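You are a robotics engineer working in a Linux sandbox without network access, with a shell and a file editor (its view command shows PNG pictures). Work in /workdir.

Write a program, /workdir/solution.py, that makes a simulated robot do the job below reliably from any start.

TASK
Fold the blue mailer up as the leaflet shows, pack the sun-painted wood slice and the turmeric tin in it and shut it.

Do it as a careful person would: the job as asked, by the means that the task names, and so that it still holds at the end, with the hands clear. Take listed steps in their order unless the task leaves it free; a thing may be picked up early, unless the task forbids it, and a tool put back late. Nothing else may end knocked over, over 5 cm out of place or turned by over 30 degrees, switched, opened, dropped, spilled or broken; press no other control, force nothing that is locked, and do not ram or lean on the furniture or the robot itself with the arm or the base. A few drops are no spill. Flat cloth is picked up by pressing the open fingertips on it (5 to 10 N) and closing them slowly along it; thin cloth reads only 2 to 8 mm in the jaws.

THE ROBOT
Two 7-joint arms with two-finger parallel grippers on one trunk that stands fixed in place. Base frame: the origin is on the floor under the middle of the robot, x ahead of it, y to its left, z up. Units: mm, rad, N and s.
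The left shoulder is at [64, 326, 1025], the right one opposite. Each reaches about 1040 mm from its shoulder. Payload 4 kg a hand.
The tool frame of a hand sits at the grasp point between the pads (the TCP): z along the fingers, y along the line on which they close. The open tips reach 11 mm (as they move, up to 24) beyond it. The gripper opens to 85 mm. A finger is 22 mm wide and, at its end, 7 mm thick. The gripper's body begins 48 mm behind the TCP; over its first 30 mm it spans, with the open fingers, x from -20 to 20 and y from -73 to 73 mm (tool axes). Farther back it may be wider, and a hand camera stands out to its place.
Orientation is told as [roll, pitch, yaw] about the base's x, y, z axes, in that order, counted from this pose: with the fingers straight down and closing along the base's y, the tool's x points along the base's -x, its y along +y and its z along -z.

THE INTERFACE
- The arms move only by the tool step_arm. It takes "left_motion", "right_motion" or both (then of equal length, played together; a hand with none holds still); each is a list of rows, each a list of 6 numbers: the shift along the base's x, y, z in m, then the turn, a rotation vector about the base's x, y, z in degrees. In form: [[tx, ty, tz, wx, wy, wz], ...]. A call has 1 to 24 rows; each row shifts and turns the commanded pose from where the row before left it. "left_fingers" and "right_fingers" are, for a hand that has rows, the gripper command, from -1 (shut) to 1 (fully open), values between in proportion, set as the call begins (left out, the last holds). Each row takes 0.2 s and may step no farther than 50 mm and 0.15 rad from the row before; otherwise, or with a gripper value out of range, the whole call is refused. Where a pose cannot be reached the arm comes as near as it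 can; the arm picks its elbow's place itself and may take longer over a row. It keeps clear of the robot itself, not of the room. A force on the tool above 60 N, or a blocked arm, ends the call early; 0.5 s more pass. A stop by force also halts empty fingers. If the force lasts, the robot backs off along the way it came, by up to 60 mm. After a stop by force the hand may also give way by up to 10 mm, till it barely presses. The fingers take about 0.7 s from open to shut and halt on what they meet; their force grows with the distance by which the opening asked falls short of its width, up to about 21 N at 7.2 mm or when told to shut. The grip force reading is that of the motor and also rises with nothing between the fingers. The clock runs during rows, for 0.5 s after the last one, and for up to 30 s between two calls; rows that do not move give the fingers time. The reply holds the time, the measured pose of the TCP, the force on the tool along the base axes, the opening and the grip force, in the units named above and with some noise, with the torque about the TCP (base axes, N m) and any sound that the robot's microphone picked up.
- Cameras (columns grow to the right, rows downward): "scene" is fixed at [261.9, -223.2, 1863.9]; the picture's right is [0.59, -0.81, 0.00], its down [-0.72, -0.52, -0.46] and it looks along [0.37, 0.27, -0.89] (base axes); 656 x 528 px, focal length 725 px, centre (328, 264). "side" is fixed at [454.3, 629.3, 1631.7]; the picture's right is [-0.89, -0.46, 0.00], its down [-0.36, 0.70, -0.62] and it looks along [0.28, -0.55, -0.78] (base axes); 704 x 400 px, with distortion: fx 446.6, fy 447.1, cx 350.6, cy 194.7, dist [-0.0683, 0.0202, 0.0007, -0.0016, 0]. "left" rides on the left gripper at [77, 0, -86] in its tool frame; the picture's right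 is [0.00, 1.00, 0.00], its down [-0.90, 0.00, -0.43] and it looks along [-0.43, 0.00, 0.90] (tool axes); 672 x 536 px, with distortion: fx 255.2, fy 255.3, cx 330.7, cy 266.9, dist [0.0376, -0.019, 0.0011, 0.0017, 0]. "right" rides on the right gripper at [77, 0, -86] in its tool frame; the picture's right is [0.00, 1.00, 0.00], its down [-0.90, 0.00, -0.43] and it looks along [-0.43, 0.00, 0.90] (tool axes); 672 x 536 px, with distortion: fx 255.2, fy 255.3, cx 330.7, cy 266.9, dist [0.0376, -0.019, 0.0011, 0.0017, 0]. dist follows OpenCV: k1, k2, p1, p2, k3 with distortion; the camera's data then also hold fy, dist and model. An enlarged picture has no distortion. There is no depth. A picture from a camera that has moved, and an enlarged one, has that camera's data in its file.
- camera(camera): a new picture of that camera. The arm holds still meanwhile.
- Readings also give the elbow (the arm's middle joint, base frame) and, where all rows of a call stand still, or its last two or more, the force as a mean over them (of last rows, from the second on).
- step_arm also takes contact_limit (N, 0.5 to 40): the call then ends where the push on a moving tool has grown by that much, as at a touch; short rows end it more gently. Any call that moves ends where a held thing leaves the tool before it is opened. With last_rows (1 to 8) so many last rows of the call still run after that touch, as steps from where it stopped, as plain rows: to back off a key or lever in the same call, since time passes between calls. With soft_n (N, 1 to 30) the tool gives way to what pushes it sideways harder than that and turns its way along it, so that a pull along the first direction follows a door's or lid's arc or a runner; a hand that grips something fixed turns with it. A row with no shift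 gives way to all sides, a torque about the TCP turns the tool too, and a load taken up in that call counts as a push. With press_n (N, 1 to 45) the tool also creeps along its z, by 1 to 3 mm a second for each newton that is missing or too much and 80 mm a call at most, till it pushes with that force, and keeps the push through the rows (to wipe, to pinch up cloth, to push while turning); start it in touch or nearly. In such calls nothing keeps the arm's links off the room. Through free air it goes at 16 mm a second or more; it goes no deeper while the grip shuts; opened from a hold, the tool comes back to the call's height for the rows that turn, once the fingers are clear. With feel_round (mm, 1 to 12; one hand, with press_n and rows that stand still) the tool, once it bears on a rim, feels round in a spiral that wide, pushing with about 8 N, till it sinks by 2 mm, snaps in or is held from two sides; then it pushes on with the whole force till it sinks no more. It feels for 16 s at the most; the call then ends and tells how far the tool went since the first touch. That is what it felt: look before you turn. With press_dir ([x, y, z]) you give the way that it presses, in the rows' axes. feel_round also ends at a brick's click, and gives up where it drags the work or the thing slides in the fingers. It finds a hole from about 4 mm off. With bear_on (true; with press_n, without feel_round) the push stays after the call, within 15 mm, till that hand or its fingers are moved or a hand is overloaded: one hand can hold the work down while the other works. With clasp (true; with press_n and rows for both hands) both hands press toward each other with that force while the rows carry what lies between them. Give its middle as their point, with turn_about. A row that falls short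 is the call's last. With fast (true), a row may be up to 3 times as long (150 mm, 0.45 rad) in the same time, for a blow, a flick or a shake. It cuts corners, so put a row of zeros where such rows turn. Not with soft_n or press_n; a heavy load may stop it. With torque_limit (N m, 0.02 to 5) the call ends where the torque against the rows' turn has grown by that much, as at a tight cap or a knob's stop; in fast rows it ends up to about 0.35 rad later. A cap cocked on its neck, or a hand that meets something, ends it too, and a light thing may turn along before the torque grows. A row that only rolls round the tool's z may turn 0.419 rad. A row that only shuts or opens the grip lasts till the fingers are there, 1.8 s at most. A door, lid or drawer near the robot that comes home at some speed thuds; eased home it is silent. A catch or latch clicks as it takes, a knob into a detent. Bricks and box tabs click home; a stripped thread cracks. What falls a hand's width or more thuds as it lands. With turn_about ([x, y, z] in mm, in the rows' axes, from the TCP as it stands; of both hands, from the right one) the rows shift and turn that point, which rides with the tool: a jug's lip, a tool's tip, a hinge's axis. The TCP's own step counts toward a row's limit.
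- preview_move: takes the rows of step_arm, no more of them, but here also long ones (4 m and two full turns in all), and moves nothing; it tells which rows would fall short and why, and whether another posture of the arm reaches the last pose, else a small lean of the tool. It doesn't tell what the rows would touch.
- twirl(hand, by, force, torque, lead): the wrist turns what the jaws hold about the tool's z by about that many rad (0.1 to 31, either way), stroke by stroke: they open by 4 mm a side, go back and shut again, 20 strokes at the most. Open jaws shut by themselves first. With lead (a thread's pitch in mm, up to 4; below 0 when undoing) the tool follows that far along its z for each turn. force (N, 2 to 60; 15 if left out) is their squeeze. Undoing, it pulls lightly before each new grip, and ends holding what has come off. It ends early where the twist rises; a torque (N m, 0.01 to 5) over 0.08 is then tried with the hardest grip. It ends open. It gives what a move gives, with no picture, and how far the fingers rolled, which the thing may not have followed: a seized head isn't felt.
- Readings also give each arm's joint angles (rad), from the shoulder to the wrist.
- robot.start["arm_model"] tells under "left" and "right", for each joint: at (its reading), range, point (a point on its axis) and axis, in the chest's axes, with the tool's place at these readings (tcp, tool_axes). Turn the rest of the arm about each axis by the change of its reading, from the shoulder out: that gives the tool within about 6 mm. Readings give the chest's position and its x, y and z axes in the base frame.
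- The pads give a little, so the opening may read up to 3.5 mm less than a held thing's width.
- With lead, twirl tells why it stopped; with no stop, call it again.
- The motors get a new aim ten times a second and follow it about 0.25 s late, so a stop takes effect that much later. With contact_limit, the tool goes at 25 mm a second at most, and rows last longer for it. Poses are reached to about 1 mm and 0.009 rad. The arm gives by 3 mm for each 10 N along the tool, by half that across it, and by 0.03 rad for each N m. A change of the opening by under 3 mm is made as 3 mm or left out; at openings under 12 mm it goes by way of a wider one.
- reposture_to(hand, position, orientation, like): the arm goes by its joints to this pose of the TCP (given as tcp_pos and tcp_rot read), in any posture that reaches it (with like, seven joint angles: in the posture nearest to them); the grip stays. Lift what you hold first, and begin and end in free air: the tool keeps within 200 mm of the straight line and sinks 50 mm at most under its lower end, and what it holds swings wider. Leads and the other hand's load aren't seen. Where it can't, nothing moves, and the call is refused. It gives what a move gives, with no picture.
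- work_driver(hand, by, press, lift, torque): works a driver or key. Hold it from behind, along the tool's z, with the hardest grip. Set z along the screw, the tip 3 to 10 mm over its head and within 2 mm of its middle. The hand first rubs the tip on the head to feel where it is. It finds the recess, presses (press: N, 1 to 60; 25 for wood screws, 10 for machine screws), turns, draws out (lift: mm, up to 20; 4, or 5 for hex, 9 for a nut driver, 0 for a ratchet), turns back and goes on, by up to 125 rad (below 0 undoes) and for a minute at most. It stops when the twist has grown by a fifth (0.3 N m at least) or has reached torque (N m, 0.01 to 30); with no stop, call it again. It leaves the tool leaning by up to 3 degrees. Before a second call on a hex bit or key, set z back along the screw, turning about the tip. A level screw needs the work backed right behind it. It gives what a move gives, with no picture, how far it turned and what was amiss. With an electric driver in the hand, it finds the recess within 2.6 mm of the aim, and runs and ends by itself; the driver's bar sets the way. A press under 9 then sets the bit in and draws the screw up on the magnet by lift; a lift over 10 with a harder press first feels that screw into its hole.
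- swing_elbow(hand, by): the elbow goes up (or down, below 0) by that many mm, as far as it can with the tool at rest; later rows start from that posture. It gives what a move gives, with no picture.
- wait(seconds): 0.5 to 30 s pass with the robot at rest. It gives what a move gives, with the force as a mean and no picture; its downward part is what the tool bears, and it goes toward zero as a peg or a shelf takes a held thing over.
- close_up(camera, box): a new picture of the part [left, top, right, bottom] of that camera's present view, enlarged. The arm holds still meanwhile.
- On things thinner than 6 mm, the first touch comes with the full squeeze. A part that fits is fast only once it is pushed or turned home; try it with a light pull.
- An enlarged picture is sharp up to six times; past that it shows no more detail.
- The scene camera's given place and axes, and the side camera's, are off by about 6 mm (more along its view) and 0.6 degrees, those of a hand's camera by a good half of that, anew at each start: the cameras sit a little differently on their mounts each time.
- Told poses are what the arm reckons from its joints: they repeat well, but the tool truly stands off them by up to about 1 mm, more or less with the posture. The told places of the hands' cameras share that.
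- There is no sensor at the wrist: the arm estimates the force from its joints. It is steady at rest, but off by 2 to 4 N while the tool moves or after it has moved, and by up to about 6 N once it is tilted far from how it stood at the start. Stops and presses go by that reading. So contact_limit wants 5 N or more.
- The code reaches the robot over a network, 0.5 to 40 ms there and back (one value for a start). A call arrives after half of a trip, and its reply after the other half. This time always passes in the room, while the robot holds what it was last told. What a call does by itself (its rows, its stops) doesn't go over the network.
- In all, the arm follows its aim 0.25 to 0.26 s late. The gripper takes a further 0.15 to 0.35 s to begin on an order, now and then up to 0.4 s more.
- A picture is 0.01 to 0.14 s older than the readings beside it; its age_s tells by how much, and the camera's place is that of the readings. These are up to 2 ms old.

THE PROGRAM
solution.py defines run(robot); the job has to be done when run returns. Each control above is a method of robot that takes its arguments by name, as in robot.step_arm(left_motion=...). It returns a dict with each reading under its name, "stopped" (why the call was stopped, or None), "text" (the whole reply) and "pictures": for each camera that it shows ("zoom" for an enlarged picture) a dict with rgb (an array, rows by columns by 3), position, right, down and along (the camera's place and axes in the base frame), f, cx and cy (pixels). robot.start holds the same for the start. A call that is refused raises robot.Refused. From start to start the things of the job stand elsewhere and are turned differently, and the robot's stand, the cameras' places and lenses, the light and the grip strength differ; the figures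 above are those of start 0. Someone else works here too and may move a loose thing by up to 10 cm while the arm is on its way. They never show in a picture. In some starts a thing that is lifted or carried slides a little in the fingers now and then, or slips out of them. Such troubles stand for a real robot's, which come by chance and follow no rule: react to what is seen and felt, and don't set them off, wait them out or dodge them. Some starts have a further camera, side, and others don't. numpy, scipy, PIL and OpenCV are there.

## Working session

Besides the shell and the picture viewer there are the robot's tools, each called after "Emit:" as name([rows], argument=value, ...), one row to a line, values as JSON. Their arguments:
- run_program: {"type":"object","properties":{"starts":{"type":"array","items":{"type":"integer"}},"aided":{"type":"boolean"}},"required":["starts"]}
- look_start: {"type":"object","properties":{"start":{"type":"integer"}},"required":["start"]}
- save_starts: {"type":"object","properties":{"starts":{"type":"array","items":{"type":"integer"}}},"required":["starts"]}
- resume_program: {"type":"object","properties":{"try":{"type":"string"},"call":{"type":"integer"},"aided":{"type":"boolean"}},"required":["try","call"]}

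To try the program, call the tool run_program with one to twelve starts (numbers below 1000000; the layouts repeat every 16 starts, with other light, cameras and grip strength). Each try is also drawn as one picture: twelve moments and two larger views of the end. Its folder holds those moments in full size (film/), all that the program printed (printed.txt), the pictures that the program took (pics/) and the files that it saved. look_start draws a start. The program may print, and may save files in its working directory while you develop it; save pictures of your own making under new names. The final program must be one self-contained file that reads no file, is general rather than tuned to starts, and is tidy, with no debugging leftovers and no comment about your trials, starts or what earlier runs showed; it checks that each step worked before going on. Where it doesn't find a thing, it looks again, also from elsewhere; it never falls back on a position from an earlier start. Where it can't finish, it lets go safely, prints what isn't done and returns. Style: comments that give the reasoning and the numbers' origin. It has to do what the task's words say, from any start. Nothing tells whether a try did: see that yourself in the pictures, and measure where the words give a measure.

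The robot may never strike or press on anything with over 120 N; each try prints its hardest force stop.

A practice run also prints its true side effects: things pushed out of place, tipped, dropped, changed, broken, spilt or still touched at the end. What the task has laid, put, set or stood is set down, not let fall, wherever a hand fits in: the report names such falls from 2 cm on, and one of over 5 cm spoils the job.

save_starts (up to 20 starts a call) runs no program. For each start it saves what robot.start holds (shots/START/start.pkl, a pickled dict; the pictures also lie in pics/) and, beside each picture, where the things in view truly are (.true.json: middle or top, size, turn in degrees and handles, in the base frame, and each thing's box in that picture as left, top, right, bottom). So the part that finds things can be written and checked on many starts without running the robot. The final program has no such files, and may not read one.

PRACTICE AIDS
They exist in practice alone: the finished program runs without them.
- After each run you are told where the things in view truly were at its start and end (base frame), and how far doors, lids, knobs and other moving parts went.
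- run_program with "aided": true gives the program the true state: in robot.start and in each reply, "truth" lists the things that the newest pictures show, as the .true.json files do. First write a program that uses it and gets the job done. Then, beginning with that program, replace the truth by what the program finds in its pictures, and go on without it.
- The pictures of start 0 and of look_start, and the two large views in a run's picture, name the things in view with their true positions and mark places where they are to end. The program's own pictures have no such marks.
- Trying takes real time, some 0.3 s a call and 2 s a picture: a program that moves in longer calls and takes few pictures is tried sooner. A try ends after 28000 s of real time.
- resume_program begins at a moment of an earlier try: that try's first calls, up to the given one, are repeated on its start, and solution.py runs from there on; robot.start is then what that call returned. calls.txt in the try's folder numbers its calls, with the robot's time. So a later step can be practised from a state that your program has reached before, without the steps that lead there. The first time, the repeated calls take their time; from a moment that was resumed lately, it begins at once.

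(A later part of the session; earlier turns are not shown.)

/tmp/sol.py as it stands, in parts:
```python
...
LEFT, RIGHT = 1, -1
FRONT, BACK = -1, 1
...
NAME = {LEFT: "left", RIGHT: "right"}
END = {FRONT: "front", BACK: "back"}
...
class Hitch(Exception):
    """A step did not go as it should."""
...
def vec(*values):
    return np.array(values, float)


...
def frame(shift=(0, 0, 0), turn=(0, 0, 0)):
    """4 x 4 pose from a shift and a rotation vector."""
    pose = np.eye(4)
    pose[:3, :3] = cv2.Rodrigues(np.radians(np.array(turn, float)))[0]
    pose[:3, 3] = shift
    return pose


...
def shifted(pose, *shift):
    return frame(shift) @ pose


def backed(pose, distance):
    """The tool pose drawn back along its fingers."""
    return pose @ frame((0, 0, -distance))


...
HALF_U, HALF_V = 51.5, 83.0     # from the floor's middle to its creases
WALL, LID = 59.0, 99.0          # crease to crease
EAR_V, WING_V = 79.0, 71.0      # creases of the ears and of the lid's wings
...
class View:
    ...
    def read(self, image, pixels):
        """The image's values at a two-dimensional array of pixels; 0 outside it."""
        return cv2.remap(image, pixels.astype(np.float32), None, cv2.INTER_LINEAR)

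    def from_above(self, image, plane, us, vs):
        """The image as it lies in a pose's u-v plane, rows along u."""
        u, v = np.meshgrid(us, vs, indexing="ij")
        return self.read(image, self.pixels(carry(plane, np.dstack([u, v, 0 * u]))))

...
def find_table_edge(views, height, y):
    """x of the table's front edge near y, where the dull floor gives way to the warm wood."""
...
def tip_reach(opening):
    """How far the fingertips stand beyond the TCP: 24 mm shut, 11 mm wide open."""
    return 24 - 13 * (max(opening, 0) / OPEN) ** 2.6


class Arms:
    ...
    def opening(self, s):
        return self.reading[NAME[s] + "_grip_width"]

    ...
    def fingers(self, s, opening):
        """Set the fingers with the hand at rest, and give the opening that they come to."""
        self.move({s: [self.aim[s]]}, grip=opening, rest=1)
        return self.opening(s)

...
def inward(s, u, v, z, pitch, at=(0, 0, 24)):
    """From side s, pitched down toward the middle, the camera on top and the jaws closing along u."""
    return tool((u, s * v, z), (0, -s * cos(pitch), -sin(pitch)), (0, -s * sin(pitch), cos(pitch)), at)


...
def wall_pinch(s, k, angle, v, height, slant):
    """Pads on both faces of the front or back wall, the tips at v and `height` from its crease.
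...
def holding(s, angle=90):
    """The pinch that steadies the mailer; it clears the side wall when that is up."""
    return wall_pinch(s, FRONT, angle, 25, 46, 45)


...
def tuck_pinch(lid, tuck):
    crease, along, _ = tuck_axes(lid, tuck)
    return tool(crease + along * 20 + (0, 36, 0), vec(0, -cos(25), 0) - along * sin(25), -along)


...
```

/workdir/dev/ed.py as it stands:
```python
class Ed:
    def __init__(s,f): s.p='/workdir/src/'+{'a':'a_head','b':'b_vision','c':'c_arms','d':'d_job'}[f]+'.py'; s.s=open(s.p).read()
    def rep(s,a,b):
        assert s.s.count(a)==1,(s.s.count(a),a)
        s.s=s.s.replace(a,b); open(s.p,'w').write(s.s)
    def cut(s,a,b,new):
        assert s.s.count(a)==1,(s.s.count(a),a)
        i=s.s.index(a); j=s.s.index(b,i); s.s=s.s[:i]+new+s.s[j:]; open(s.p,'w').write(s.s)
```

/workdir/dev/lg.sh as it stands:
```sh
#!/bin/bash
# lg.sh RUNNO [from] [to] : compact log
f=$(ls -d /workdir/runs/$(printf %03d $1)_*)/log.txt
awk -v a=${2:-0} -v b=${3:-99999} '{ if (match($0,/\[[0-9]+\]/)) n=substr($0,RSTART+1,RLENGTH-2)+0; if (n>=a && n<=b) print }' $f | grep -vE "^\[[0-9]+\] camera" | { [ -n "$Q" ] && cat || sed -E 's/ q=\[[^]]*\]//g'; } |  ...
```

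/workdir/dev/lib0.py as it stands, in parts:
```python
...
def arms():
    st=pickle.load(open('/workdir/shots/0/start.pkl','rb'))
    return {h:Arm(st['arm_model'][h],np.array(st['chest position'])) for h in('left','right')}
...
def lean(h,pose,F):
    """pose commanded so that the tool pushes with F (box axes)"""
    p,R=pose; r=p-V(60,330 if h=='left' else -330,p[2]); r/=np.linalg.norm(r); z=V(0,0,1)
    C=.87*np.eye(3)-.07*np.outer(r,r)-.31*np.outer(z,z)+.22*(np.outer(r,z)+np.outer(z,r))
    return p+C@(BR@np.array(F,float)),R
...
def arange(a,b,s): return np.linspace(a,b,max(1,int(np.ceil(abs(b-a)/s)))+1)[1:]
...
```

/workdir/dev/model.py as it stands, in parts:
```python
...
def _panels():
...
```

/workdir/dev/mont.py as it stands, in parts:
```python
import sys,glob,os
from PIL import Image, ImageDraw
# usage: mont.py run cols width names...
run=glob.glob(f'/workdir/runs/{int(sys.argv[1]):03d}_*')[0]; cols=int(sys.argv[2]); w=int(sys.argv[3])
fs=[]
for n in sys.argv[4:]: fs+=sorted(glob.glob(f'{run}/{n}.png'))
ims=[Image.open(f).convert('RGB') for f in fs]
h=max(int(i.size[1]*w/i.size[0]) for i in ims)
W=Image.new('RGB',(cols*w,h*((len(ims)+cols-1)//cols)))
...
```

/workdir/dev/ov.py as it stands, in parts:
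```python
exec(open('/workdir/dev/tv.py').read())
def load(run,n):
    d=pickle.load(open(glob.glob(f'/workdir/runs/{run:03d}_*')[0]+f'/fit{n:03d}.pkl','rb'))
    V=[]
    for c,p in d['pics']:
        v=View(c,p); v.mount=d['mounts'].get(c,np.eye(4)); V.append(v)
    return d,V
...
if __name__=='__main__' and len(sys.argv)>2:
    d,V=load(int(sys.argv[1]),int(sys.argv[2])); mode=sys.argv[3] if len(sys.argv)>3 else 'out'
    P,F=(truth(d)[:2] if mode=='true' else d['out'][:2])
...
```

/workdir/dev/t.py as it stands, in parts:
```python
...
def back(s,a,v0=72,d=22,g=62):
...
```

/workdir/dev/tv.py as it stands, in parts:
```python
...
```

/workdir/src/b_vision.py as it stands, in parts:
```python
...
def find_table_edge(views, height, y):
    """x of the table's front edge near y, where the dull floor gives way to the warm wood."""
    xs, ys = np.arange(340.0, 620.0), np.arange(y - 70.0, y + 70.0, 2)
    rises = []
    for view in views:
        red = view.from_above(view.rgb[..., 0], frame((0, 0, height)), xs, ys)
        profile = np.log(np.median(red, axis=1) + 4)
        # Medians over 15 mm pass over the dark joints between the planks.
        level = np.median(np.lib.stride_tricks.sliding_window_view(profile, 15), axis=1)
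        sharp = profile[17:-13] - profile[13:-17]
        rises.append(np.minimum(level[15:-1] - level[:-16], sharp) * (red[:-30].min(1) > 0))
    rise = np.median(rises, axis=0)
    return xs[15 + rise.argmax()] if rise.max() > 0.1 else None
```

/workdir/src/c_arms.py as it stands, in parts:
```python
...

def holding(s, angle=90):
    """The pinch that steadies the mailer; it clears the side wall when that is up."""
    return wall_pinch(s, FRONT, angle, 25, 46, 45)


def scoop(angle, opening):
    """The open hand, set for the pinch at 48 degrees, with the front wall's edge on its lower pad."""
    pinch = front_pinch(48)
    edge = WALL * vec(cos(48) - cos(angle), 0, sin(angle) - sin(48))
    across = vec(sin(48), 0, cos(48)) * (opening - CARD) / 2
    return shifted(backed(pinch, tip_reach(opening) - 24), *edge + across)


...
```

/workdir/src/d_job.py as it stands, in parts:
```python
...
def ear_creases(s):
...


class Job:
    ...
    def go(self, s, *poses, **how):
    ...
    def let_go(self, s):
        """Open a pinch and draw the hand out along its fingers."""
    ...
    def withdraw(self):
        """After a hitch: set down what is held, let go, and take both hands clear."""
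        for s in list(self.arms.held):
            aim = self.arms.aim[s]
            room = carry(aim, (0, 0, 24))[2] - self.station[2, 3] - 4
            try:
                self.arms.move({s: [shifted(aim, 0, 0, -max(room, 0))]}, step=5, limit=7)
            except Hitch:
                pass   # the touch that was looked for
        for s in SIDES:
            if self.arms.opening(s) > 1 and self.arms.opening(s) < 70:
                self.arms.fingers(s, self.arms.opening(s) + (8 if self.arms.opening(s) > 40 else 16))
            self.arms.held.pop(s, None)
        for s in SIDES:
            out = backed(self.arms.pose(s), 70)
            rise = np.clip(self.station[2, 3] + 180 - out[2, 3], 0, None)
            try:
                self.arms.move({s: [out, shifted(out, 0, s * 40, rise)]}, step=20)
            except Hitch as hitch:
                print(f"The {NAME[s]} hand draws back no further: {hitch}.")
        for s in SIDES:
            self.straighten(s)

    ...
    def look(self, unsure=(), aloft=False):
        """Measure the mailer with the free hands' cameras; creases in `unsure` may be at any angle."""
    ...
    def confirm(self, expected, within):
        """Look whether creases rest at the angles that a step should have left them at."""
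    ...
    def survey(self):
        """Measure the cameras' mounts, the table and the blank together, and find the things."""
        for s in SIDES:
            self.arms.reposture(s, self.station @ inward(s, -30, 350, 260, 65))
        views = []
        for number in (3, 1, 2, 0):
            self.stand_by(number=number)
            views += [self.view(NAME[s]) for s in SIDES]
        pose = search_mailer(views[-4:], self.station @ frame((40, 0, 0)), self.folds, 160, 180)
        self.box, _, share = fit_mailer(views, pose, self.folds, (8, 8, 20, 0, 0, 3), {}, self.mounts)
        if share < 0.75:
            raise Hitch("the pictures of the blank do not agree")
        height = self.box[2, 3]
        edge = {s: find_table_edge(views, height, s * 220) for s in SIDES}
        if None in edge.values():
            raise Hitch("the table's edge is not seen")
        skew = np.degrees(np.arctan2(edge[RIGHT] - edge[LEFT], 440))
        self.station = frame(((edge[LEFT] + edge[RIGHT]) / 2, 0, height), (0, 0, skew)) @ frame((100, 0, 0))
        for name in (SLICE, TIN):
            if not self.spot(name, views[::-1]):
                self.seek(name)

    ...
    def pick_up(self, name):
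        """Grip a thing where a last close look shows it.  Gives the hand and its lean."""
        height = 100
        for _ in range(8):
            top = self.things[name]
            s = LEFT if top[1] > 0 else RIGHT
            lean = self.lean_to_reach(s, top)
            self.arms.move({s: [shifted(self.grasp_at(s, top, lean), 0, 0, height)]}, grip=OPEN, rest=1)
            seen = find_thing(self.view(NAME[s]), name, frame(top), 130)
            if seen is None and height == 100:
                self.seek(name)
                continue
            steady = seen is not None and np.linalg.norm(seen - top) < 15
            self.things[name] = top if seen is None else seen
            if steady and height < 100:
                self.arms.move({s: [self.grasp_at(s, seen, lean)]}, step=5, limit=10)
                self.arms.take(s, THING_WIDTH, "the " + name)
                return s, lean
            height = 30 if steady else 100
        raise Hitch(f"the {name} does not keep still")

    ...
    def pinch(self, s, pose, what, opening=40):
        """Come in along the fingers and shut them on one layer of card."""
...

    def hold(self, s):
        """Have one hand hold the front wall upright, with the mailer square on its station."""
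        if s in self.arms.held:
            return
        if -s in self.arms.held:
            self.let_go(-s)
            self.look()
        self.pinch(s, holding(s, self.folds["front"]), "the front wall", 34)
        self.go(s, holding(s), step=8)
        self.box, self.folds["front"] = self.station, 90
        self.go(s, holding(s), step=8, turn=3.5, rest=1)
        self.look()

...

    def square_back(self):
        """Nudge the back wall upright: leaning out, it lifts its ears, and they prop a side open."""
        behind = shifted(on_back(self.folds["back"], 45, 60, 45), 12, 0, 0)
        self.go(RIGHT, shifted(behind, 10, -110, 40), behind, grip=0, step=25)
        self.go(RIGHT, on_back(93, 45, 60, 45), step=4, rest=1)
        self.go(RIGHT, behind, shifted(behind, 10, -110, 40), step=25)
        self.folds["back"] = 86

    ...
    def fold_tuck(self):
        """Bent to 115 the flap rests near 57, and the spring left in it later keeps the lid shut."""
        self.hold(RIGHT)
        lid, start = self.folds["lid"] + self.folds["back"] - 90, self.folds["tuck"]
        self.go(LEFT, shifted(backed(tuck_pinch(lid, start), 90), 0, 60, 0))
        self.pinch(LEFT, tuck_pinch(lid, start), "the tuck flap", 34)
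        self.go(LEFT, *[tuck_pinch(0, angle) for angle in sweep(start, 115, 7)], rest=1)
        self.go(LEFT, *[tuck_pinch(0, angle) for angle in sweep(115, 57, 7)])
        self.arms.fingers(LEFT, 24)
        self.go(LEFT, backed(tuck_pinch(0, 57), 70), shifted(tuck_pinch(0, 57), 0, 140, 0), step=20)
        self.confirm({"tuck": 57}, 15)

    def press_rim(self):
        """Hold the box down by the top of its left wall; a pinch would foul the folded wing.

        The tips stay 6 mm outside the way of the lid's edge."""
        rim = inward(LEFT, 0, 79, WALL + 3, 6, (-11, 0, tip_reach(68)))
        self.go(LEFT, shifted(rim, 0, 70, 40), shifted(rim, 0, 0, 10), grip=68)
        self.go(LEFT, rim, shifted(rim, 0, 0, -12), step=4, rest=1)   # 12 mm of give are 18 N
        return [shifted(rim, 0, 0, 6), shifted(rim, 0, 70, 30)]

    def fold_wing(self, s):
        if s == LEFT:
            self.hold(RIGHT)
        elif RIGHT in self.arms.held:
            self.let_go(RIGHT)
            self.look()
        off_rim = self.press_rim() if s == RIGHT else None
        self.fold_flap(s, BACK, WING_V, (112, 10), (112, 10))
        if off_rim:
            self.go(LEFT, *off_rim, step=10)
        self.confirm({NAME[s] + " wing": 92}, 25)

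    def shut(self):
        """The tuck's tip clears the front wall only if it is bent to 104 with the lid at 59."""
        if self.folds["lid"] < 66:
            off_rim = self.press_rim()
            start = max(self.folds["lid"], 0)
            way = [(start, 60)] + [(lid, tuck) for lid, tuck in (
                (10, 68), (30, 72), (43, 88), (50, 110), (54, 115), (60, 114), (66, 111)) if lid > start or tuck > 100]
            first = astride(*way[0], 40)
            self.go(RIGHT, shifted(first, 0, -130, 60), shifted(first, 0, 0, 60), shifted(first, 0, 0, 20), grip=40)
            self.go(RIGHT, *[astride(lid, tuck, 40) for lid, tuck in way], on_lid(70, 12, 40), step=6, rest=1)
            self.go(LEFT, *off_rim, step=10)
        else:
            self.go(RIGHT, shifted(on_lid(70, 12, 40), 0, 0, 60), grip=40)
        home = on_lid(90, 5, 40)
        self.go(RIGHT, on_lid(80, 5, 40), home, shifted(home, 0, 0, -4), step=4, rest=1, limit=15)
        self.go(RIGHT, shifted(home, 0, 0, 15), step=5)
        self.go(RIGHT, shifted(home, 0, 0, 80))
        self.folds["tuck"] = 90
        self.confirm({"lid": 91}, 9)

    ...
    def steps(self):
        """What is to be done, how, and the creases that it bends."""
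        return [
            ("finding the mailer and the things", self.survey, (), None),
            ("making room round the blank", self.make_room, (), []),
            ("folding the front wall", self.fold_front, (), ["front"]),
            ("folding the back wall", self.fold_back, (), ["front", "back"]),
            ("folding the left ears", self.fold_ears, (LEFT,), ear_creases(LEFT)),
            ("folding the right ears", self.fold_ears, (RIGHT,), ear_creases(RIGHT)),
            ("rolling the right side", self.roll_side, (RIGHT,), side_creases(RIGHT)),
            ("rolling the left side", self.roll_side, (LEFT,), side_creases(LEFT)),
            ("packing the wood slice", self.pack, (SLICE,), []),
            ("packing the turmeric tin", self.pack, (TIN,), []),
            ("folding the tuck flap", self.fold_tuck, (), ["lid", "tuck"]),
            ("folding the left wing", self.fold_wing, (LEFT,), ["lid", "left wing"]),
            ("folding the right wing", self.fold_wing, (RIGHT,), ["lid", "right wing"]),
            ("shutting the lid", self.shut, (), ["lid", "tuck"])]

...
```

```bash
cd /workdir
sed -i 's|^f=.*|f=$(ls -d /workdir/runs/$(printf %03d ${1%_*})_start$(echo $1 \| grep -q _ \&\& echo ${1#*_} \|\| echo "*"))/log.txt|' dev/lg.sh
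sed -i "s|def load(run,n):|def rundir(r):\n    r=str(r); a,_,b=r.partition('_'); return glob.glob(f'/workdir/runs/{int(a):03d}_start{b or \"*\"}')[0]\ndef load(run,n):|; s|glob.glob(f'/workdir/runs/{run:03d}_\*')\[0\]|rundir(run)|; s|load(int(sys.argv\[1\])|load(sys.argv[1]|" dev/ov.py
sed -i "s|^run=.*; cols|a,_,b=sys.argv[1].partition('_'); run=glob.glob(f'/workdir/runs/{int(a):03d}_start{b or \"*\"}')[0]; cols|" dev/mont.py
for s in 1 3 4 5; do grep -m1 -B2 "out of reach" runs/037_start$s/log.txt | cut -c1-330; done; Q=1 dev/lg.sh 36 256 266 | cut -c1-130; grep ==== runs/037_start2/log.txt; W=150 dev/lg.sh 37_2 108 150
```

```text
[265] camera left
[265] FIT q=0.87 [582.1  -0.3 740.7] -0.3 err=[1.1 0.7] -0.3 
[266] 438s fold_tuck:1126 l d=[-12.7   8.7 -14.5] F=[-1 -1 -4] w=85.3 q=[1.5 1.6 1.7 3.1] | box=581,-1,0 left hand out of reach, approached as far as the arm can: row 19 (row 19: joint 7 at its end (1 is at the shoulder); short by 3.0 mm and 0.105 rad)
[280] FIT q=0.83 [584.9  -0.6 740.4] 0.4 err=[1.9 1.4] 0.4 
[280] FIT q=0.81 [585.6  -0.9 740.4] 0.9 err=[2.6 1.1] 0.9 
[281] 452s fold_tuck:1126 l d=[-12.3   8.3 -15.7] F=[ 4 -1  2] w=85.1 q=[1.5 1.5 1.6 3.1] | box=583,-2,0 left hand out of reach, approached as far as the arm can: row 19 (row 19: joint 7 at its end (1 is at the shoulder); short by 3.0 mm and 0.105 rad)
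[343] FIT q=0.82 [582.7  -0.8 740.4] -0.1 err=[1.7 0.2] -0.1 
[343] FIT q=0.80 [584.1  -0.7 740.4] 0.8 err=[3.1 0.3] 0.8 
[344] 574s fold_tuck:1126 l d=[-13.3   7.6 -14.5] F=[1 1 2] w=85.2 q=[1.5 1.5 1.7 3.1] | box=581,-2,0 left hand out of reach, approached as far as the arm can: row 19 (row 19: joint 7 at its end (1 is at the shoulder); short by 3.0 mm and 0.105 rad)
[287] FIT q=0.78 [581.5  -0.7 740.4] -0.5 err=[0.5 0.3] -0.5 
[287] FIT q=0.68 [584.3  -0.9 740.4] 1.2 err=[3.3 0.1] 1.2 
[288] 481s fold_tuck:1126 l d=[-13.3   9.5 -15.6] F=[0 1 1] w=85.0 q=[1.5 1.5 1.7 3.1] | box=581,-1,0 left hand out of reach, approached as far as the arm can: row 19 (row 19: joint 7 at its end (1 is at the shoulder); short by 3.0 mm and 0.122 rad)
[256] FIT q=0.96 [582.6 -0.4 740.6] -0.7 err=[1.6 0.6] 0.3 front=87(90) back=90 lfe=81(89) lbe=88 lo=89 lt=91 li=90 rfe=81(89) rbe
[257] fold_tuck:1119 l d=[1.2 0.2 1.1] F=[3 3 -1] w=85.3 q=[1.2 -1.1 1.6 -0.9] | box=581,-1,-1 
[258] pinch:943 l d=[0.9 0.3 1.3] F=[0 4 1] w=34.3 q=[1.3 -1.2 1.5 -0.9] | box=581,-1,0 
[259] pinch:944 l d=[0.8 0.4 0.7] F=[2 3 1] w=34.3 q=[1.3 -1.2 1.4 -0.9] | box=581,-1,0 
[260] pinch:945 l d=[0.6 0.4 1.] F=[2 2 0] w=34.3 q=[1.3 -1.2 1.3 -0.9] | box=581,-1,0 
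[261] pinch:946 l d=[0.4 0.3 1.2] F=[2 2 0] w=2.7 q=[1.3 -1.2 1.3 -0.9] | box=581,-1,0 
[262] fold_tuck:1121 l d=[0.5 -0.3 1.] F=[0 1 0] w=3.2 q=[1.8 -1.9 1.6 1.9] | box=583,-1,-1,tilt1 tuck=114 c tin=[578 30 752] 
[263] fold_tuck:1122 l d=[0.9 0.2 0.7] F=[2 2 0] w=2.7 q=[1.9 -1.8 1.2 0.7] | box=582,-2,-1 tuck=57 
[264] fold_tuck:1123 l d=[0.8 0.2 0.7] F=[2 1 0] w=24.0 q=[1.9 -1.8 1.2 0.7] | box=582,-2,-1 
[265] fold_tuck:1124 l d=[1.4 0.3 1.] F=[1 2 -1] w=24.0 q=[1.8 -1.5 1.4 0.6] | box=582,-2,-1 
[266] straighten:657 l d=[0.4 -0.5 2.2] F=[1 1 -2] w=24.0 q=[1.7 -1.2 1.7 0.4] | box=582,-1,-1 
==== [0] finding the mailer and the things real=0
==== [14] making room round the blank real=42
==== [25] folding the front wall real=69
==== [61] folding the back wall real=196
==== [93] folding the left ears real=356
==== [158] folding the right ears real=603
[108] fold_flap:1053 l d=[0.6 0.7 -0.4] F=[2 -2 4] w=24.1 | box=582,-3,-1 lfe=92 
[109] fold_flap:1054 l d=[0.5 0.6 0.4] F=[0 0 5] w=24.1 | box=582,-3,-1 
[110] fold_flap:1044 l d=[0.4 1.7 -0.2] F=[1 -1 6] w=0.0 | box=582,-3,0 
[111] fold_flap:1045 l d=[0.4 -0. -0.6] F=[1 1 5] w=0.0 | box=581,-3,0 back=87 lbe=52 
[112] fold_flap:1046 l d=[0.6 0.4 -0.2] F=[1 -1 4] w=0.0 | box=582,-3,-1,tilt2 front=92 back=76 lbe=77 
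[113] fold_flap:1047 l d=[0.2 0.1 -0.6] F=[1 -2 4] w=36.0 | box=581,-3,0 front=90 back=82 lbe=82 
[114] fold_flap:1048 l d=[5.7 7.9 0.5] F=[0 7 6] w=37.1 | box=584,-16,-9 front=93 lbe=103 
[115] fold_flap:1049 l d=[9.8 12.5 0.6] F=[0 3 4] w=0.0 | box=585,-17,-6 front=90 back=90 lbe=97 STOP stopped in row 5 (left hand): the held thing lef
[116] fold_flap:1049 l d=[6.6 6.8 0.5] F=[6 12 4] w=0.0 | box=580,-21,-8 front=93 back=93 lbe=100 
[117] fold_flap:1052 l d=[-0.3 -2.5 0.9] F=[3 0 5] w=24.8 | box=580,-11,-2 lbe=139 
[118] fold_flap:1053 l d=[-1.3 -2.5 0.1] F=[1 -2 5] w=24.1 | box=581,-10,-2 front=91 back=86 lbe=74 
[119] fold_flap:1054 l d=[-1.4 -3.3 0.8] F=[1 -4 5] w=24.1 | box=581,-10,-2 
[120] withdraw:685 r d=[0.5 -6.4 43.6] F=[0 2 1] w=2.7 | box=581,-10,-2 STOP stopped in row 2 (right hand): the force on the tool changed by as much a
[121] withdraw:690 l d=[-1.7 -3.2 0.5] F=[1 -2 4] w=40.1 | box=581,-10,-2 
[122] withdraw:690 r d=[0. 0. 0.1] F=[0 2 0] w=18.7 | box=581,-10,-2 front=88 
[123] withdraw:696 l d=[-1.9 -2.7 0.3] F=[-1 -2 6] w=40.1 | box=581,-10,-2 
[124] withdraw:696 r d=[-0.5 -0.1 0.1] F=[1 2 1] w=18.7 | box=581,-10,-2 
[125] straighten:658 l d=[-2.1 -3.5 0.] F=[0 -1 4] w=40.1 | box=581,-10,-2 
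[126] straighten:659 l d=[0.1 -1. 0.4] F=[-1 -1 2] w=40.1 | box=581,-10,-2 
[127] straighten:658 r d=[-0.9 -1.1 -0.7] F=[0 2 0] w=18.7 | box=581,-10,-2 
[128] straighten:659 r d=[-0.1 0.4 0.2] F=[1 0 1] w=18.7 | box=581,-10,-2 
[129] stand_by:670 l d=[-0.2 0.3 -0.9] F=[-1 1 3] w=85.3 r d=[-0.5 -0.4 -0.5] F=[1 0 2] w=85.3 | box=581,-10,-2 
[131] FIT q=0.83 [580.9 -8.2 740.1] -1.8 err=[-0.1 1.8] 0.2 front=88 back=85 lfe=89 lbe=-13(74) rfe=-12 rbe=-9
[131] FIT q=0.88 [581. -8.2 740.1] -1.9 err=[0. 1.8] 0.1 front=88 back=85 lfe=88(92) lbe=20(74) rfe=-12 rbe=-9
[132] pinch:948 r d=[0. -0.2 0.2] F=[0 0 1] w=34.0 | box=581,-10,-2 
[133] pinch:949 r d=[0.4 0.2 -0.1] F=[0 0 0] w=34.0 | box=581,-10,-2 
[134] pinch:950 r d=[-0.1 1.4 -0.2] F=[1 1 1] w=34.0 | box=581,-10,-2 
[135] pinch:951 r d=[0.4 0.6 -0.3] F=[1 0 1] w=3.1 | box=582,-10,-2 
[136] hold:1030 r d=[0. 0.1 0.3] F=[1 0 1] w=2.7 | box=581,-11,-2 front=90 back=84 
[137] hold:1032 r d=[-0.4 0.3 -0.1] F=[1 -1 1] w=2.7 | box=580,-3,-1 
[138] FIT q=0.96 [579.9 -1.3 740.1] -0.7 err=[-0.1 1.7] 0.3 front=89 back=84 lfe=88(92) lbe=20(74) rfe=-12 rbe=-9
[139] fold_flap:1044 l d=[0.2 -0. 1.] F=[0 -1 3] w=0.0 | box=580,-3,-1 
[140] fold_flap:1045 l d=[0.5 -0.1 0.1] F=[-1 0 4] w=0.0 | box=580,-3,-1 
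[141] fold_flap:1046 l d=[1.1 0.4 1.] F=[-1 -2 4] w=0.0 | box=580,-3,-1 
[142] fold_flap:1047 l d=[0.9 0.3 0.6] F=[0 -2 6] w=36.0 | box=580,-3,-1 
[143] fold_flap:1048 l d=[0.7 0.3 0.5] F=[-1 2 5] w=36.0 | box=580,-3,-1 lfe=141 
[144] fold_flap:1049 l d=[0.3 -0.1 0.3] F=[2 -3 6] w=7.1 | box=581,-3,-1 back=82 lfe=172 
[145] fold_flap:1052 l d=[-0.1 0.7 0.2] F=[0 -1 5] w=24.5 | box=581,-4,-1 lfe=144 
[146] fold_flap:1053 l d=[0.5 0.8 0.6] F=[0 -3 4] w=24.1 | box=581,-3,-1 lfe=97 
[147] fold_flap:1054 l d=[0.3 0.8 1.] F=[0 -2 5] w=24.1 | box=581,-3,-1 
[148] fold_flap:1044 l d=[-0.3 0.8 0.1] F=[0 -1 4] w=0.0 | box=581,-3,-1 back=81 
[149] fold_flap:1045 l d=[0.2 1.3 0.2] F=[0 -1 3] w=0.0 | box=581,-3,-1 
[150] fold_flap:1046 l d=[0.6 0.9 0.2] F=[1 0 3] w=0.0 | box=581,-3,-1 lbe=76 
```

```bash
cd /workdir; for r in 37_4 37_5 37_1 37_3; do echo $r; grep -E "fold_flap:104[6-9]" runs/0${r%_*}_start${r#*_}/log.txt | sed -E 's/ q=\[[^]]*\]//g; s/ +/ /g; s/\[ /[/g; s/ \]/]/g; s/ [0-9]+s fold_flap//; s/slice=.*//; s/STOP.*/STOP/' | grep -E "be=|w=[0-9]+ *$|[lr]w=" | awk '{printf "%s\n",$0}' | cut -c1-120 | ( [ $r = 37_4 ] && head -12 || ([ $r = 37_5 ] && tail -14 || grep :1048) ); done; grep -n ==== runs/037_start5/log.txt | tail -5
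```

```text
37_4
[122]:1046 l d=[0.3 0.1 -0.] F=[0 2 0] w=0.0 | box=582,-1,0,tilt2 front=92 back=76 lbe=80 
[123]:1047 l d=[-0.4 -0.7 0.1] F=[0 1 1] w=36.0 | box=582,-1,0 front=90 back=81 lbe=84 
[124]:1048 l d=[7.2 9.1 0.7] F=[3 15 2] w=36.9 | box=585,-15,-7 front=93 back=79 lbe=102 
[125]:1049 l d=[10. 13.4 1.8] F=[0 4 2] w=0.0 | box=586,-17,-5 front=90 back=89 lbe=94 STOP
[126]:1049 l d=[6.2 8.2 1.4] F=[7 12 3] w=0.0 | box=584,-21,-6 back=93 lbe=102 
[160]:1046 l d=[0.6 0.4 0.4] F=[0 1 2] w=0.0 | box=582,-3,-1 lbe=80 
[161]:1047 l d=[0.5 0.4 0.3] F=[0 1 2] w=36.0 | box=582,-3,-1 lbe=82 
[162]:1048 l d=[0.3 0.6 0.] F=[0 3 2] w=36.0 | box=582,-3,-1 lbe=136 
[163]:1049 l d=[0.3 0.3 0.6] F=[-2 0 2] w=7.1 | box=582,-3,-1 back=89 lbe=172 
[192]:1046 r d=[-0.4 0.7 -0.4] F=[3 -1 0] w=0.0 | box=581,-1,0,tilt2 front=92 back=78 rbe=83 
[193]:1047 r d=[-0.4 0.6 -0.3] F=[3 0 0] w=36.0 | box=581,-2,0 front=90 back=81 rbe=85 
[194]:1048 r d=[5.9 -9.5 0.7] F=[5 -14 2] w=36.9 | box=585,13,7 front=93 rbe=102 
37_5
[156]:1048 r d=[5.7 -9. 0.8] F=[2 -12 6] w=36.7 | box=583,14,8 front=93 rbe=103 
[157]:1049 r d=[0.1 -0.5 0.7] F=[0 0 5] w=7.0 | box=580,0,0 front=90 back=88 rbe=172 STOP
[343]:1046 l d=[0.2 1.5 -0.3] F=[0 3 1] w=0.0 | box=585,-4,-1,tilt1 lw=60 
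[344]:1047 l d=[0.7 0.4 -0.4] F=[0 2 1] w=35.9 | box=583,-1,0,tilt2 front=91 lid=8 lw=69 
[345]:1048 l d=[0.3 -0.1 -0.7] F=[0 2 1] w=35.9 | box=583,-1,-1 front=90 lid=-0 lw=139 
[346]:1049 l d=[1. -0.5 -0.1] F=[-1 -1 1] w=7.0 | box=582,-1,0 lw=172 
[370]:1046 r d=[0.8 -2.6 0.6] F=[0 -5 3] w=0.0 | box=582,-1,0,tilt2 rw=45 
[371]:1047 r d=[0.8 -1.3 -0.1] F=[0 -5 3] w=36.3 | box=578,-1,-2,tilt2 lid=10 rw=52 
[372]:1048 r d=[-0.2 -2.2 1.1] F=[-1 -7 4] w=40.6 | box=582,-1,0,tilt6 lid=-1 lw=96 rw=94 
[373]:1049 r d=[1. -3. 1.7] F=[0 -7 4] w=28.9 | box=583,-1,0,tilt6 lid=-3 lw=98 rw=87 
[393]:1046 r d=[-0.4 -0.5 1.1] F=[-2 -4 4] w=0.0 | box=571,9,-8 rw=70 
[394]:1047 r d=[-0.4 -0.3 0.6] F=[-1 -3 3] w=35.9 | box=571,9,-8 lid=5 rw=77 
[395]:1048 r d=[-0.3 -0.5 0.8] F=[0 -5 2] w=35.9 | box=571,9,-8,tilt1 lid=-1 rw=140 
[396]:1049 r d=[-0.3 0.5 1.2] F=[-2 -2 5] w=7.0 | box=571,9,-8 rw=172 
37_1
[128]:1048 l d=[0.7 0. 0.1] F=[0 1 -2] w=35.9 | box=582,-1,0 back=77 lbe=136 
[160]:1048 r d=[-0.2 0.6 -0.1] F=[1 5 -6] w=35.9 | box=582,0,0 back=80 rbe=136 
37_3
[114]:1048 l d=[0.5 -0.1 -0.4] F=[3 -1 2] w=35.9 | box=582,-2,-1 back=79 lbe=137 
[146]:1048 r d=[-0.7 1.1 -0.] F=[1 -3 0] w=35.9 | box=583,-1,0 back=80 rbe=138 
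327:==== [262] packing the turmeric tin real=1054
359:==== [280] folding the tuck flap real=1105
430:==== [340] folding the left wing real=1386
444:==== [351] folding the right wing real=1464
508:==== [403] shutting the lid real=1640
```

```bash
cd /workdir; cat > /tmp/e.py <<'E'
exec(open('/workdir/dev/ov.py').read().split("if __name__")[0])
d,V=load('37_6',14); print(d['out'][2],d['out'][0][:3,3])
for v in V: v.mount=d['mounts'][v.camera]
ims=[np.hstack([v.from_above(v.rgb,frame((0,0,740)),np.arange(340.,620.),np.arange(y-70.,y+70.))[::-1,::-1] for v in V]) for y in (220,-220)]
Image.fromarray(np.vstack(ims).clip(0,255).astype(np.uint8)).save('/workdir/pics/m.png')
print([find_table_edge(V,740,y) for y in (220,-220)])
E
python3 /tmp/e.py
```

```text
0.9876627827278959 [621.5  -42.97 740.33]
[np.float64(482.0), None]
```

View /workdir/pics/m.png

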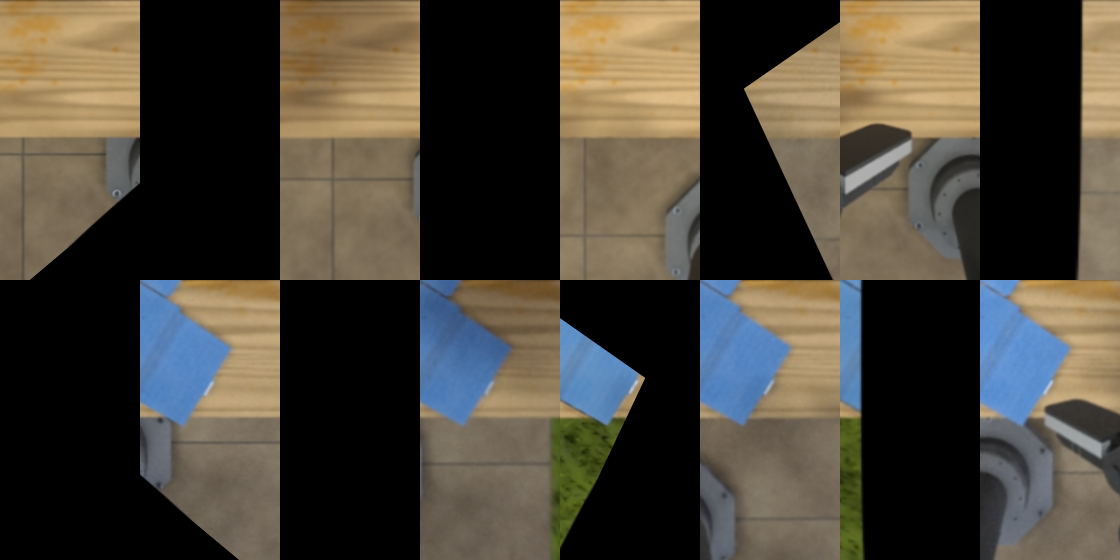

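```bash
cd /workdir; grep -n ==== runs/037_start3/log.txt | tail -4;  W=170 dev/lg.sh 37_3 243 262 | grep -v "THING.*None"; echo; W=170 dev/lg.sh 37_5 225 240 | grep -v "THING.*None"; for s in 1 2 3 4 5; do grep -E "THING.*r=130" runs/037_start$s/log.txt | python3 -c "
import sys,re
o=[]
for l in sys.stdin:
    m=re.search(r'\[(\d+)\].*r=130 (.*) true=(.*)',l); a=m[2]
    if a=='None' or m[3]=='None': o.append(m[1]+':'+a[:20]); continue
    a=[float(x) for x in a.strip('[]').split()]; t=eval(m[3]); o.append(f'{m[1]}:({t[0]:.0f},{t[1]:.0f}){a[0]-t[0]:+.1f},{a[1]-t[1]:+.1f}')
print(' '.join(o))"; done
```

```text
208:==== [174] rolling the left side real=753
250:==== [207] packing the wood slice real=938
288:==== [234] packing the turmeric tin real=1002
351:==== [273] folding the tuck flap real=1094
[243] pack:888 r d=[57.2 -50.9 0.4] F=[2 -2 1] w=11.8 | box=583,-1,0 c tin=[670 -299 748] STOP stopped in row 10 (right hand): the held thing left the tool
[244] withdraw:690 r d=[0.1 -0.1 0.] F=[1 -2 1] w=28.5 | box=583,-1,0 
[245] withdraw:696 l d=[0.2 -0.1 0.4] F=[2 -1 1] w=85.1 | box=583,-1,0 
[246] withdraw:696 r d=[0.3 0. 0.8] F=[1 -1 0] w=28.5 | box=583,-1,0 
[247] straighten:658 l d=[-0.1 -0.1 0.2] F=[2 0 1] w=85.1 | box=583,-1,0 
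[248] straighten:659 l d=[-0.1 -0.2 -0.2] F=[1 -1 1] w=85.1 | box=583,-1,0 
[249] straighten:658 r d=[0.1 0.2 0.3] F=[1 -2 0] w=28.5 | box=583,-1,0 
[250] straighten:659 r d=[0.6 -0.2 -0.1] F=[1 -1 0] w=28.5 | box=583,-1,0 
[251] stand_by:670 l d=[-0. -0.3 -0.2] F=[2 -1 1] w=85.1 r d=[-1. 0.6 0.2] F=[0 -2 0] w=85.1 | box=583,-1,0 
[253] FIT q=0.84 [584.1 -0.4 740.4] 0.0 err=[1.1 0.6] 0.0 
[253] FIT q=0.85 [584.2 -0.4 740.4] 0.0 err=[1.2 0.6] 0.0 
[255] FIT q=0.85 [584.1 -0.3 740.4] 0.1 err=[1.1 0.7] 0.1 
[255] FIT q=0.85 [584.1 -0.3 740.4] 0.1 err=[1.1 0.7] 0.1 
[256] pick_up:810 r d=[0.7 -0.6 -0.4] F=[1 -1 0] w=85.1 | box=583,-1,0 
[257] THING turmeric tin right r=130 [671.7 -297.6 756.9] true=[670.0, -299.0, 748.0]
[258] pick_up:810 r d=[0. -0.8 0.1] F=[0 -1 0] w=85.1 | box=583,-1,0 
[259] THING turmeric tin right r=130 [668.7 -296.6 756.9] true=[670.0, -299.0, 748.0]
[260] pick_up:810 r d=[-0.4 -0.4 -0.5] F=[1 -1 1] w=85.1 | box=583,-1,0 
[261] THING turmeric tin right r=130 [668.7 -296.6 756.9] true=[670.0, -299.0, 748.0]
[262] pick_up:818 r d=[0.6 -0.5 -0.] F=[1 -2 0] w=85.1 | box=583,-1,0 

[225] THING wood slice left r=130 [740.7 370.6 756.9] true=[742.0, 372.0, 748.0]
[226] pick_up:810 l d=[0.2 -0.6 0.6] F=[0 1 0] w=85.0 | box=582,0,0 
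[227] THING wood slice left r=130 [740.7 369.6 756.9] true=[742.0, 372.0, 748.0]
[228] pick_up:818 l d=[0.6 -0.8 0.7] F=[0 1 1] w=85.0 | box=582,0,0 
[229] pick_up:819 l d=[0.5 -0.7 0.8] F=[0 1 1] w=53.4 | box=582,0,0 
[230] pack:888 l d=[0.5 0.7 0.6] F=[0 2 -1] w=5.5 | box=582,0,0 slice=[616 246 748] STOP stopped in row 13 (left hand): the held thing left the tool
[231] withdraw:690 l d=[-0.2 -0.1 -0.1] F=[0 1 0] w=21.8 | box=582,0,0 
[232] withdraw:696 l d=[-0.3 0.2 0.5] F=[0 0 0] w=21.8 | box=582,0,0 
[233] withdraw:696 r d=[0.3 0.1 -0.3] F=[-1 -2 2] w=85.0 | box=582,0,0 
[234] straighten:658 l d=[0. -0.2 -0.3] F=[0 0 -1] w=21.8 | box=582,0,0 
[235] straighten:659 l d=[-0.2 0.2 -0.5] F=[-1 0 0] w=21.8 | box=582,0,0 
[236] straighten:658 r d=[-0. -0.2 -0.2] F=[0 0 1] w=85.0 | box=582,0,0 
[237] straighten:659 r d=[-0. -0.1 0.5] F=[-3 0 1] w=85.0 | box=582,0,0 
[238] stand_by:670 l d=[0.3 -0.8 0.5] F=[-1 0 2] w=84.6 r d=[-0.8 0.5 -0.4] F=[-3 0 2] w=85.0 | box=582,0,0 
[240] FIT q=0.85 [583.1 -0.2 740.4] 0.0 err=[1.1 -0.2] 0.0 
16:(730,212)-1.0,-1.0 18:(710,272)+0.0,-7.0 20:(708,278)-2.0,-1.0 22:(708,278)-2.0,-1.0 31:(608,-297)+0.0,+1.0 33:(608,-297)-1.0,+1.0 226:(744,372)+0.0,-1.0 228:(744,372)-1.0,-3.0 244:(743,-371)+1.0,+1.0 246:(743,-371)-1.0,+2.0
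16:(629,323)+0.5,+1.3 18:(629,323)+0.5,+0.3
16:(574,-313)-0.2,+1.8 18:(574,-313)-1.2,+2.8 214:(810,303)+0.2,-0.7 216:(746,287)+7.2,+0.3 218:(727,282)+0.2,-0.7 220:(727,282)+0.2,-0.7 222:(727,282)-0.8,-1.7 238:(744,-372)-0.3,+2.4 240:(744,-372)-0.3,+2.4 257:(670,-299)+1.7,+1.4 259:(670,-299)-1.3,+2.4 261:(670,-299)-1.3,+2.4
16:(652,319)+1.7,-1.2 18:(652,319)+0.7,-2.2 27:(637,-331)-0.7,+0.9 29:(637,-331)-0.7,+1.9 304:(744,369)+1.0,-0.8 306:(744,369)+1.0,-0.8 322:(740,-374)+0.0,+1.2 324:(740,-374)-1.0,+2.2
16:(725,302)-1.2,-0.4 18:(725,302)-1.2,-0.4 27:(691,-283)-0.9,+1.5 29:(691,-283)-1.9,+1.5 225:(742,372)-1.3,-1.4 227:(742,372)-1.3,-2.4 244:None 248:(616,246)-1.1,-0.7 250:(616,246)-2.1,-1.7 266:(744,-371)-0.7,+1.6 268:(744,-371)-1.7,+2.6
```

```bash
cd /workdir; python3 - <<'E'
exec(open('/workdir/dev/ed.py').read())
e=Ed('b')
e.cut('''    xs, ys = np.arange(340.0, 620.0)''','''    rise = np.median(rises''','''    xs, ys = np.arange(340.0, 620.0), np.arange(y - 90.0, y + 90.0, 2)
    rises = []
    for view in views:
        red = view.from_above(view.rgb[..., 0], frame((0, 0, height)), xs, ys)
        # The brightest fifth passes over card and fingers, medians over 15 mm over the planks' joints.
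        profile = np.log(np.percentile(red, 80, axis=1) + 4)
        level = np.median(np.lib.stride_tricks.sliding_window_view(profile, 15), axis=1)
        sharp = profile[17:-13] - profile[13:-17]
        rises.append(np.minimum(level[15:-1] - level[:-16], sharp) * (np.median(red[:-30], axis=1) > 0))
''')
e=Ed('d')
e.rep("edge = {s: find_table_edge(views, height, s * 220) for s in SIDES}","edge = {s: find_table_edge([v for v in views if v.camera == NAME[s]], height, s * 220) for s in SIDES}")
e.rep("np.linalg.norm(seen - top) < 15","np.linalg.norm(seen - top) < height / 7")
e.cut('    def hold(self, s):','    def square_back','''    def hold(self, s, grip=holding):
        """Have one hand hold the front wall upright, with the mailer square on its station."""
        if s in self.arms.held:
            return
        if -s in self.arms.held:
            self.let_go(-s)
            self.look()
        self.pinch(s, grip(s, self.folds["front"]), "the front wall", 34)
        self.go(s, grip(s, 90), step=8)
        self.box, self.folds["front"] = self.station, 90
        self.go(s, grip(s, 90), step=8, turn=3.5, rest=1)
        self.look()

    def fold_flap(self, s, k, name, crease, low, high, give=0):
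        """Fold an ear or a wing flat against its wall; from there it springs back to square.

        low and high are the hand's height and pitch for the first push and for the squeeze, and
        give is how far the wall yields to the push.  The shut hand pushes, as an open finger
        curls when it is pushed on its back."""
        def at(inside, past, level, opening=0):
            return inward(s, k * (HALF_U - inside), crease - past, *level, (0, 0, tip_reach(opening)))

        between = (vec(*low) + high) / 2
        self.go(s, shifted(at(-36, -90, low), 0, 0, 10), grip=0)
        self.go(s, at(-36, -37, low), at(8, -37, low), at(20 + give, -26, low), step=12)
        self.go(s, at(22 + give, -16, between), at(19 + give, -10, high), step=6)
        self.arms.fingers(s, 36)
        # The inner finger pushes the flap on, 27 mm from its crease; the outer one passes behind
        # the wall, with room for that to lean.
        self.go(s, at(3, -8, high, 48), grip=48, step=6, rest=1)
        self.go(s, at(3, 15, high, 48), at(2, 28, high, 48), step=8)
        self.go(s, at(2, 28, high), grip=0, step=3, rest=4)
        squeezed = self.arms.opening(s)
        # The outer pad stays on the wall, which the flap's spring would otherwise lever outward.
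        self.go(s, at(12, 28, high, 24), grip=24, step=3, rest=3)
        self.go(s, at(12, -20, high, 24), step=8)
        self.go(s, at(12, -90, high, 24))
        # Wall and flap together read 6 to 8 mm, the wall alone 3.
        if not 4.5 < squeezed < 11:
            raise Hitch(f"the {name} and its wall were squeezed to {squeezed} mm")
        self.confirm({name: 91}, 25)

    def fold_ear(self, s, k):
        self.hold(-s)
        # Low down, the wall does not lean in and dig the ear into the side flap.
        self.fold_flap(s, k, f"{NAME[s]} {END[k]} ear", EAR_V, (17, 30), (30, 18))

''')
e.rep('''        self.go(LEFT, shifted(backed(tuck_pinch(lid, start), 90), 0, 60, 0))
''','''        # The hand turns over by way of its camera facing the lid; the other way lies the wrist's limit.
        self.go(LEFT, *[shifted(backed(tuck_pinch(lid, angle), 90), 0, 70, 0) for angle in (90, start)])
''')
e.cut('    def press_rim(self):','    def shut(self):','''    def fold_wing(self, s):
        self.hold(-s, holding if s == LEFT else holding_steeply)
        self.fold_flap(s, BACK, NAME[s] + " wing", WING_V, (112, 10), (112, 10), give=5)

    def press_rim(self):
        """Hold the box down by the top of its left wall, 6 mm outside the way of the lid's edge.

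        Gives the way off it."""
        rim = inward(LEFT, 0, 79, WALL + 3, 6, (-11, 0, tip_reach(68)))
        self.go(LEFT, shifted(rim, 0, 70, 40), shifted(rim, 0, 0, 10), grip=68)
        self.go(LEFT, rim, shifted(rim, 0, 0, -12), step=4, rest=1)   # 12 mm of give are 18 N
        return [shifted(rim, 0, 0, 6), shifted(rim, 0, 70, 30)]

''')
e.rep('''        if self.folds["lid"] < 66:''','''        for s in list(self.arms.held):
            self.let_go(s)
            self.look()
        if self.folds["lid"] < 66:''')
e.rep('''            ("folding the left ears", self.fold_ears, (LEFT,), ear_creases(LEFT)),
            ("folding the right ears", self.fold_ears, (RIGHT,), ear_creases(RIGHT)),
''','''            *[(f"folding the {name}", self.fold_ear, (s, k), [END[k], name])
              for s in SIDES for k, name in zip((FRONT, BACK), ear_creases(s))],
''')
e=Ed('c')
e.rep('''def holding(s, angle=90):''','''def holding(s, angle):''')
e.rep('''def scoop(angle''','''def holding_steeply(s, angle):
    """The same beyond the wall's middle, where the knuckles pass between the folded wings."""
    return wall_pinch(s, FRONT, angle, -22, 44, 25)


def scoop(angle''')
E
cat > /tmp/e.py <<'E'
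exec(open('/workdir/dev/ov.py').read().split("if __name__")[0])
for r in ['34']+[f'37_{i}' for i in range(1,7)]:
    d,V=load(r,14); print(r,[find_table_edge([v for v in V if v.camera==c],d['out'][0][2,3],y) for c,y in (('left',220),('right',-220))])
E
python3 /tmp/e.py; sed -n 1,200p dev/model.py | grep -n "^def " ; sed -n 1,60p dev/t.py
```

```text
34 [np.float64(483.0), np.float64(482.0)]
37_1 [np.float64(482.0), np.float64(483.0)]
37_2 [np.float64(481.0), np.float64(480.0)]
37_3 [np.float64(483.0), np.float64(482.0)]
37_4 [np.float64(483.0), np.float64(482.0)]
37_5 [np.float64(481.0), np.float64(482.0)]
37_6 [np.float64(482.0), np.float64(482.0)]
4:def _sym(half): return half+[(u,-v) for u,v in half[::-1]]
5:def _panels():
23:def frames(ang,O=(0,0,0),R=np.eye(3)):
30:def _samples(poly,d=3.):
38:def tipz(w): return 24-57.2+np.sqrt(57.5**2-(w/2-5.7)**2)
39:def hand_prims(w):
56:def hand_dist(X,pose,w):
64:def hand_pts(pose,w):
71:def clear(pose,w,ang,O=(0,0,0),R=np.eye(3),lim=6,other=None,table=0):
83:def draw(ang,hands=(),O=(0,0,0),R=np.eye(3),views=((180,0),(90,0),(180,90),(215,30)),S=1.1,size=440,c=(0,0,90)):
import sys; sys.path.insert(0,'/workdir/dev')
from lib0 import *; from model import *
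def loc(p,z,x,off=(0,0,24)):
    R=tool(z,x); return np.array(p,float)-R@np.array(off,float),R
np.set_printoptions(precision=2,suppress=True,linewidth=170)
def W(pose,O=V(552,0,740),R=np.eye(3)): return O+R@pose[0],R@pose[1]
def ikpath(h,poses,O=V(552,0,740),every=1):
    q=None
    for i,p in enumerate(poses):
        q,e=ARMS[h].ik(*W(p,O),q=q)
        if i%every==0: print(h,i,q,round(e,1),ARMS[h].fk(q)[2][[3,5]].round(0).tolist())
def front(s,a,v0=40,d=33,g=30):
    e=V(-cd(a),0,sd(a)); Y=V(0,1,0)
    return loc(V(-51.5,0,1.35)+e*d+Y*s*v0,-e*cd(g)-s*Y*sd(g),e*sd(g)-s*Y*cd(g))
def back(s,a,v0=72,d=22,g=62):
    e=V(cd(a),0,sd(a)); Y=V(0,1,0)
    return loc(V(51.5,0,1.35)+e*d+Y*s*v0,-e*cd(g)-s*Y*sd(g),e*sd(g)-s*Y*cd(g))
def tilt(pose,t,c=V(-51.5,0,0)):
    Q=ry(-t); return c+Q@(pose[0]-c),Q@pose[1]
```

```bash
cd /workdir; sed -n 5,22p dev/model.py | cut -c1-160; sed -n 71,82p dev/model.py; cat > /tmp/f.py <<'E'
exec(open('/workdir/dev/t.py').read())
g={}; exec(open('/workdir/src/a_head.py').read()+open('/workdir/src/c_arms.py').read(),g)
import model
print(list(model._panels().keys()) if isinstance(model._panels(),dict) else [p[0] for p in model._panels()])
E
python3 /tmp/f.py
```

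```text
def _panels():
    notch=[(-110.5+11*np.cos(a),11*np.sin(a)) for a in np.radians([0,30,60,90])]
    P={'base':(None,None,None,_sym([(-51.5,83),(51.5,83)])),
       'front':('base',(-51.5,0),(0,1),_sym(notch+[(-110.5,80.3),(-51.5,80.3)])),
       'back':('base',(51.5,0),(0,-1),_sym([(51.5,80.3),(110.5,80.3)])),
       'lid':('back',(110.5,0),(0,-1),_sym([(110.5,72.4),(209.5,72.4)])),
       'tuck':('lid',(209.5,0),(0,-1),_sym([(209.5,67.3),(241,67.3),(249.6,64.9),(256.5,59.9),(260.4,53),(262,45)]))}
    ear=[(54.1,79),(54.1,123.1),(58,127),(92.1,127),(106.4,102.4),(108,79)]
    for s,n in((1,'L'),(-1,'R')):
        m=lambda pts:[(u,s*v) for u,v in pts]
        P['fear'+n]=('front',(0,s*79),(s,0),m([(-u,v) for u,v in ear]))
        P['bear'+n]=('back',(0,s*79),(s,0),m(ear))
        P['outer'+n]=('base',(0,s*83),(s,0),m([(-52.4,83),(-52.4,142),(52.4,142),(52.4,83)]))
        P['top'+n]=('outer'+n,(0,s*142),(s,0),m([(-48.8,142),(-48.8,149),(48.8,149),(48.8,142)]))
        P['inner'+n]=('top'+n,(0,s*149),(s,0),m([(-48.8,149),(-45.6,205.6),(45.6,205.6),(48.8,149)]))
        P['wing'+n]=('lid',(0,s*71),(s,0),m([(112.3,71),(113.8,79.7),(118.8,89.5),(127.1,100.4),(139.5,111.3),(154.3,121.6),(184.9,121.6),(202.4,71)]))
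    return P
PANELS=_panels()
def clear(pose,w,ang,O=(0,0,0),R=np.eye(3),lim=6,other=None,table=0):
    """near contacts of hand (box frame) with panels"""
    out=[]
    for n,(Q,t) in frames(ang,O,R).items():
        D,N=hand_dist(SAMP[n]@Q.T+t,pose,w); d=D.min(1)-TH/2
        for i in np.argsort(d)[:2]:
            if d[i]<lim: out.append(f'{n}/{N[i]}:{d[i]:.1f}')
    X,N=hand_pts(pose,w); i=X[:,2].argmin()
    if X[i,2]-table<lim: out.append(f'table/{N[i]}:{X[i,2]-table:.1f}')
    if other is not None:
        D,M=hand_dist(X,*other); a,b=np.unravel_index(D.argmin(),D.shape); out.append(f'other {N[b]}/{M[a]}:{D.min():.0f}')
    return ' '.join(out)
['base', 'front', 'back', 'lid', 'tuck', 'fearL', 'bearL', 'outerL', 'topL', 'innerL', 'wingL', 'fearR', 'bearR', 'outerR', 'topR', 'innerR', 'wingR']
```

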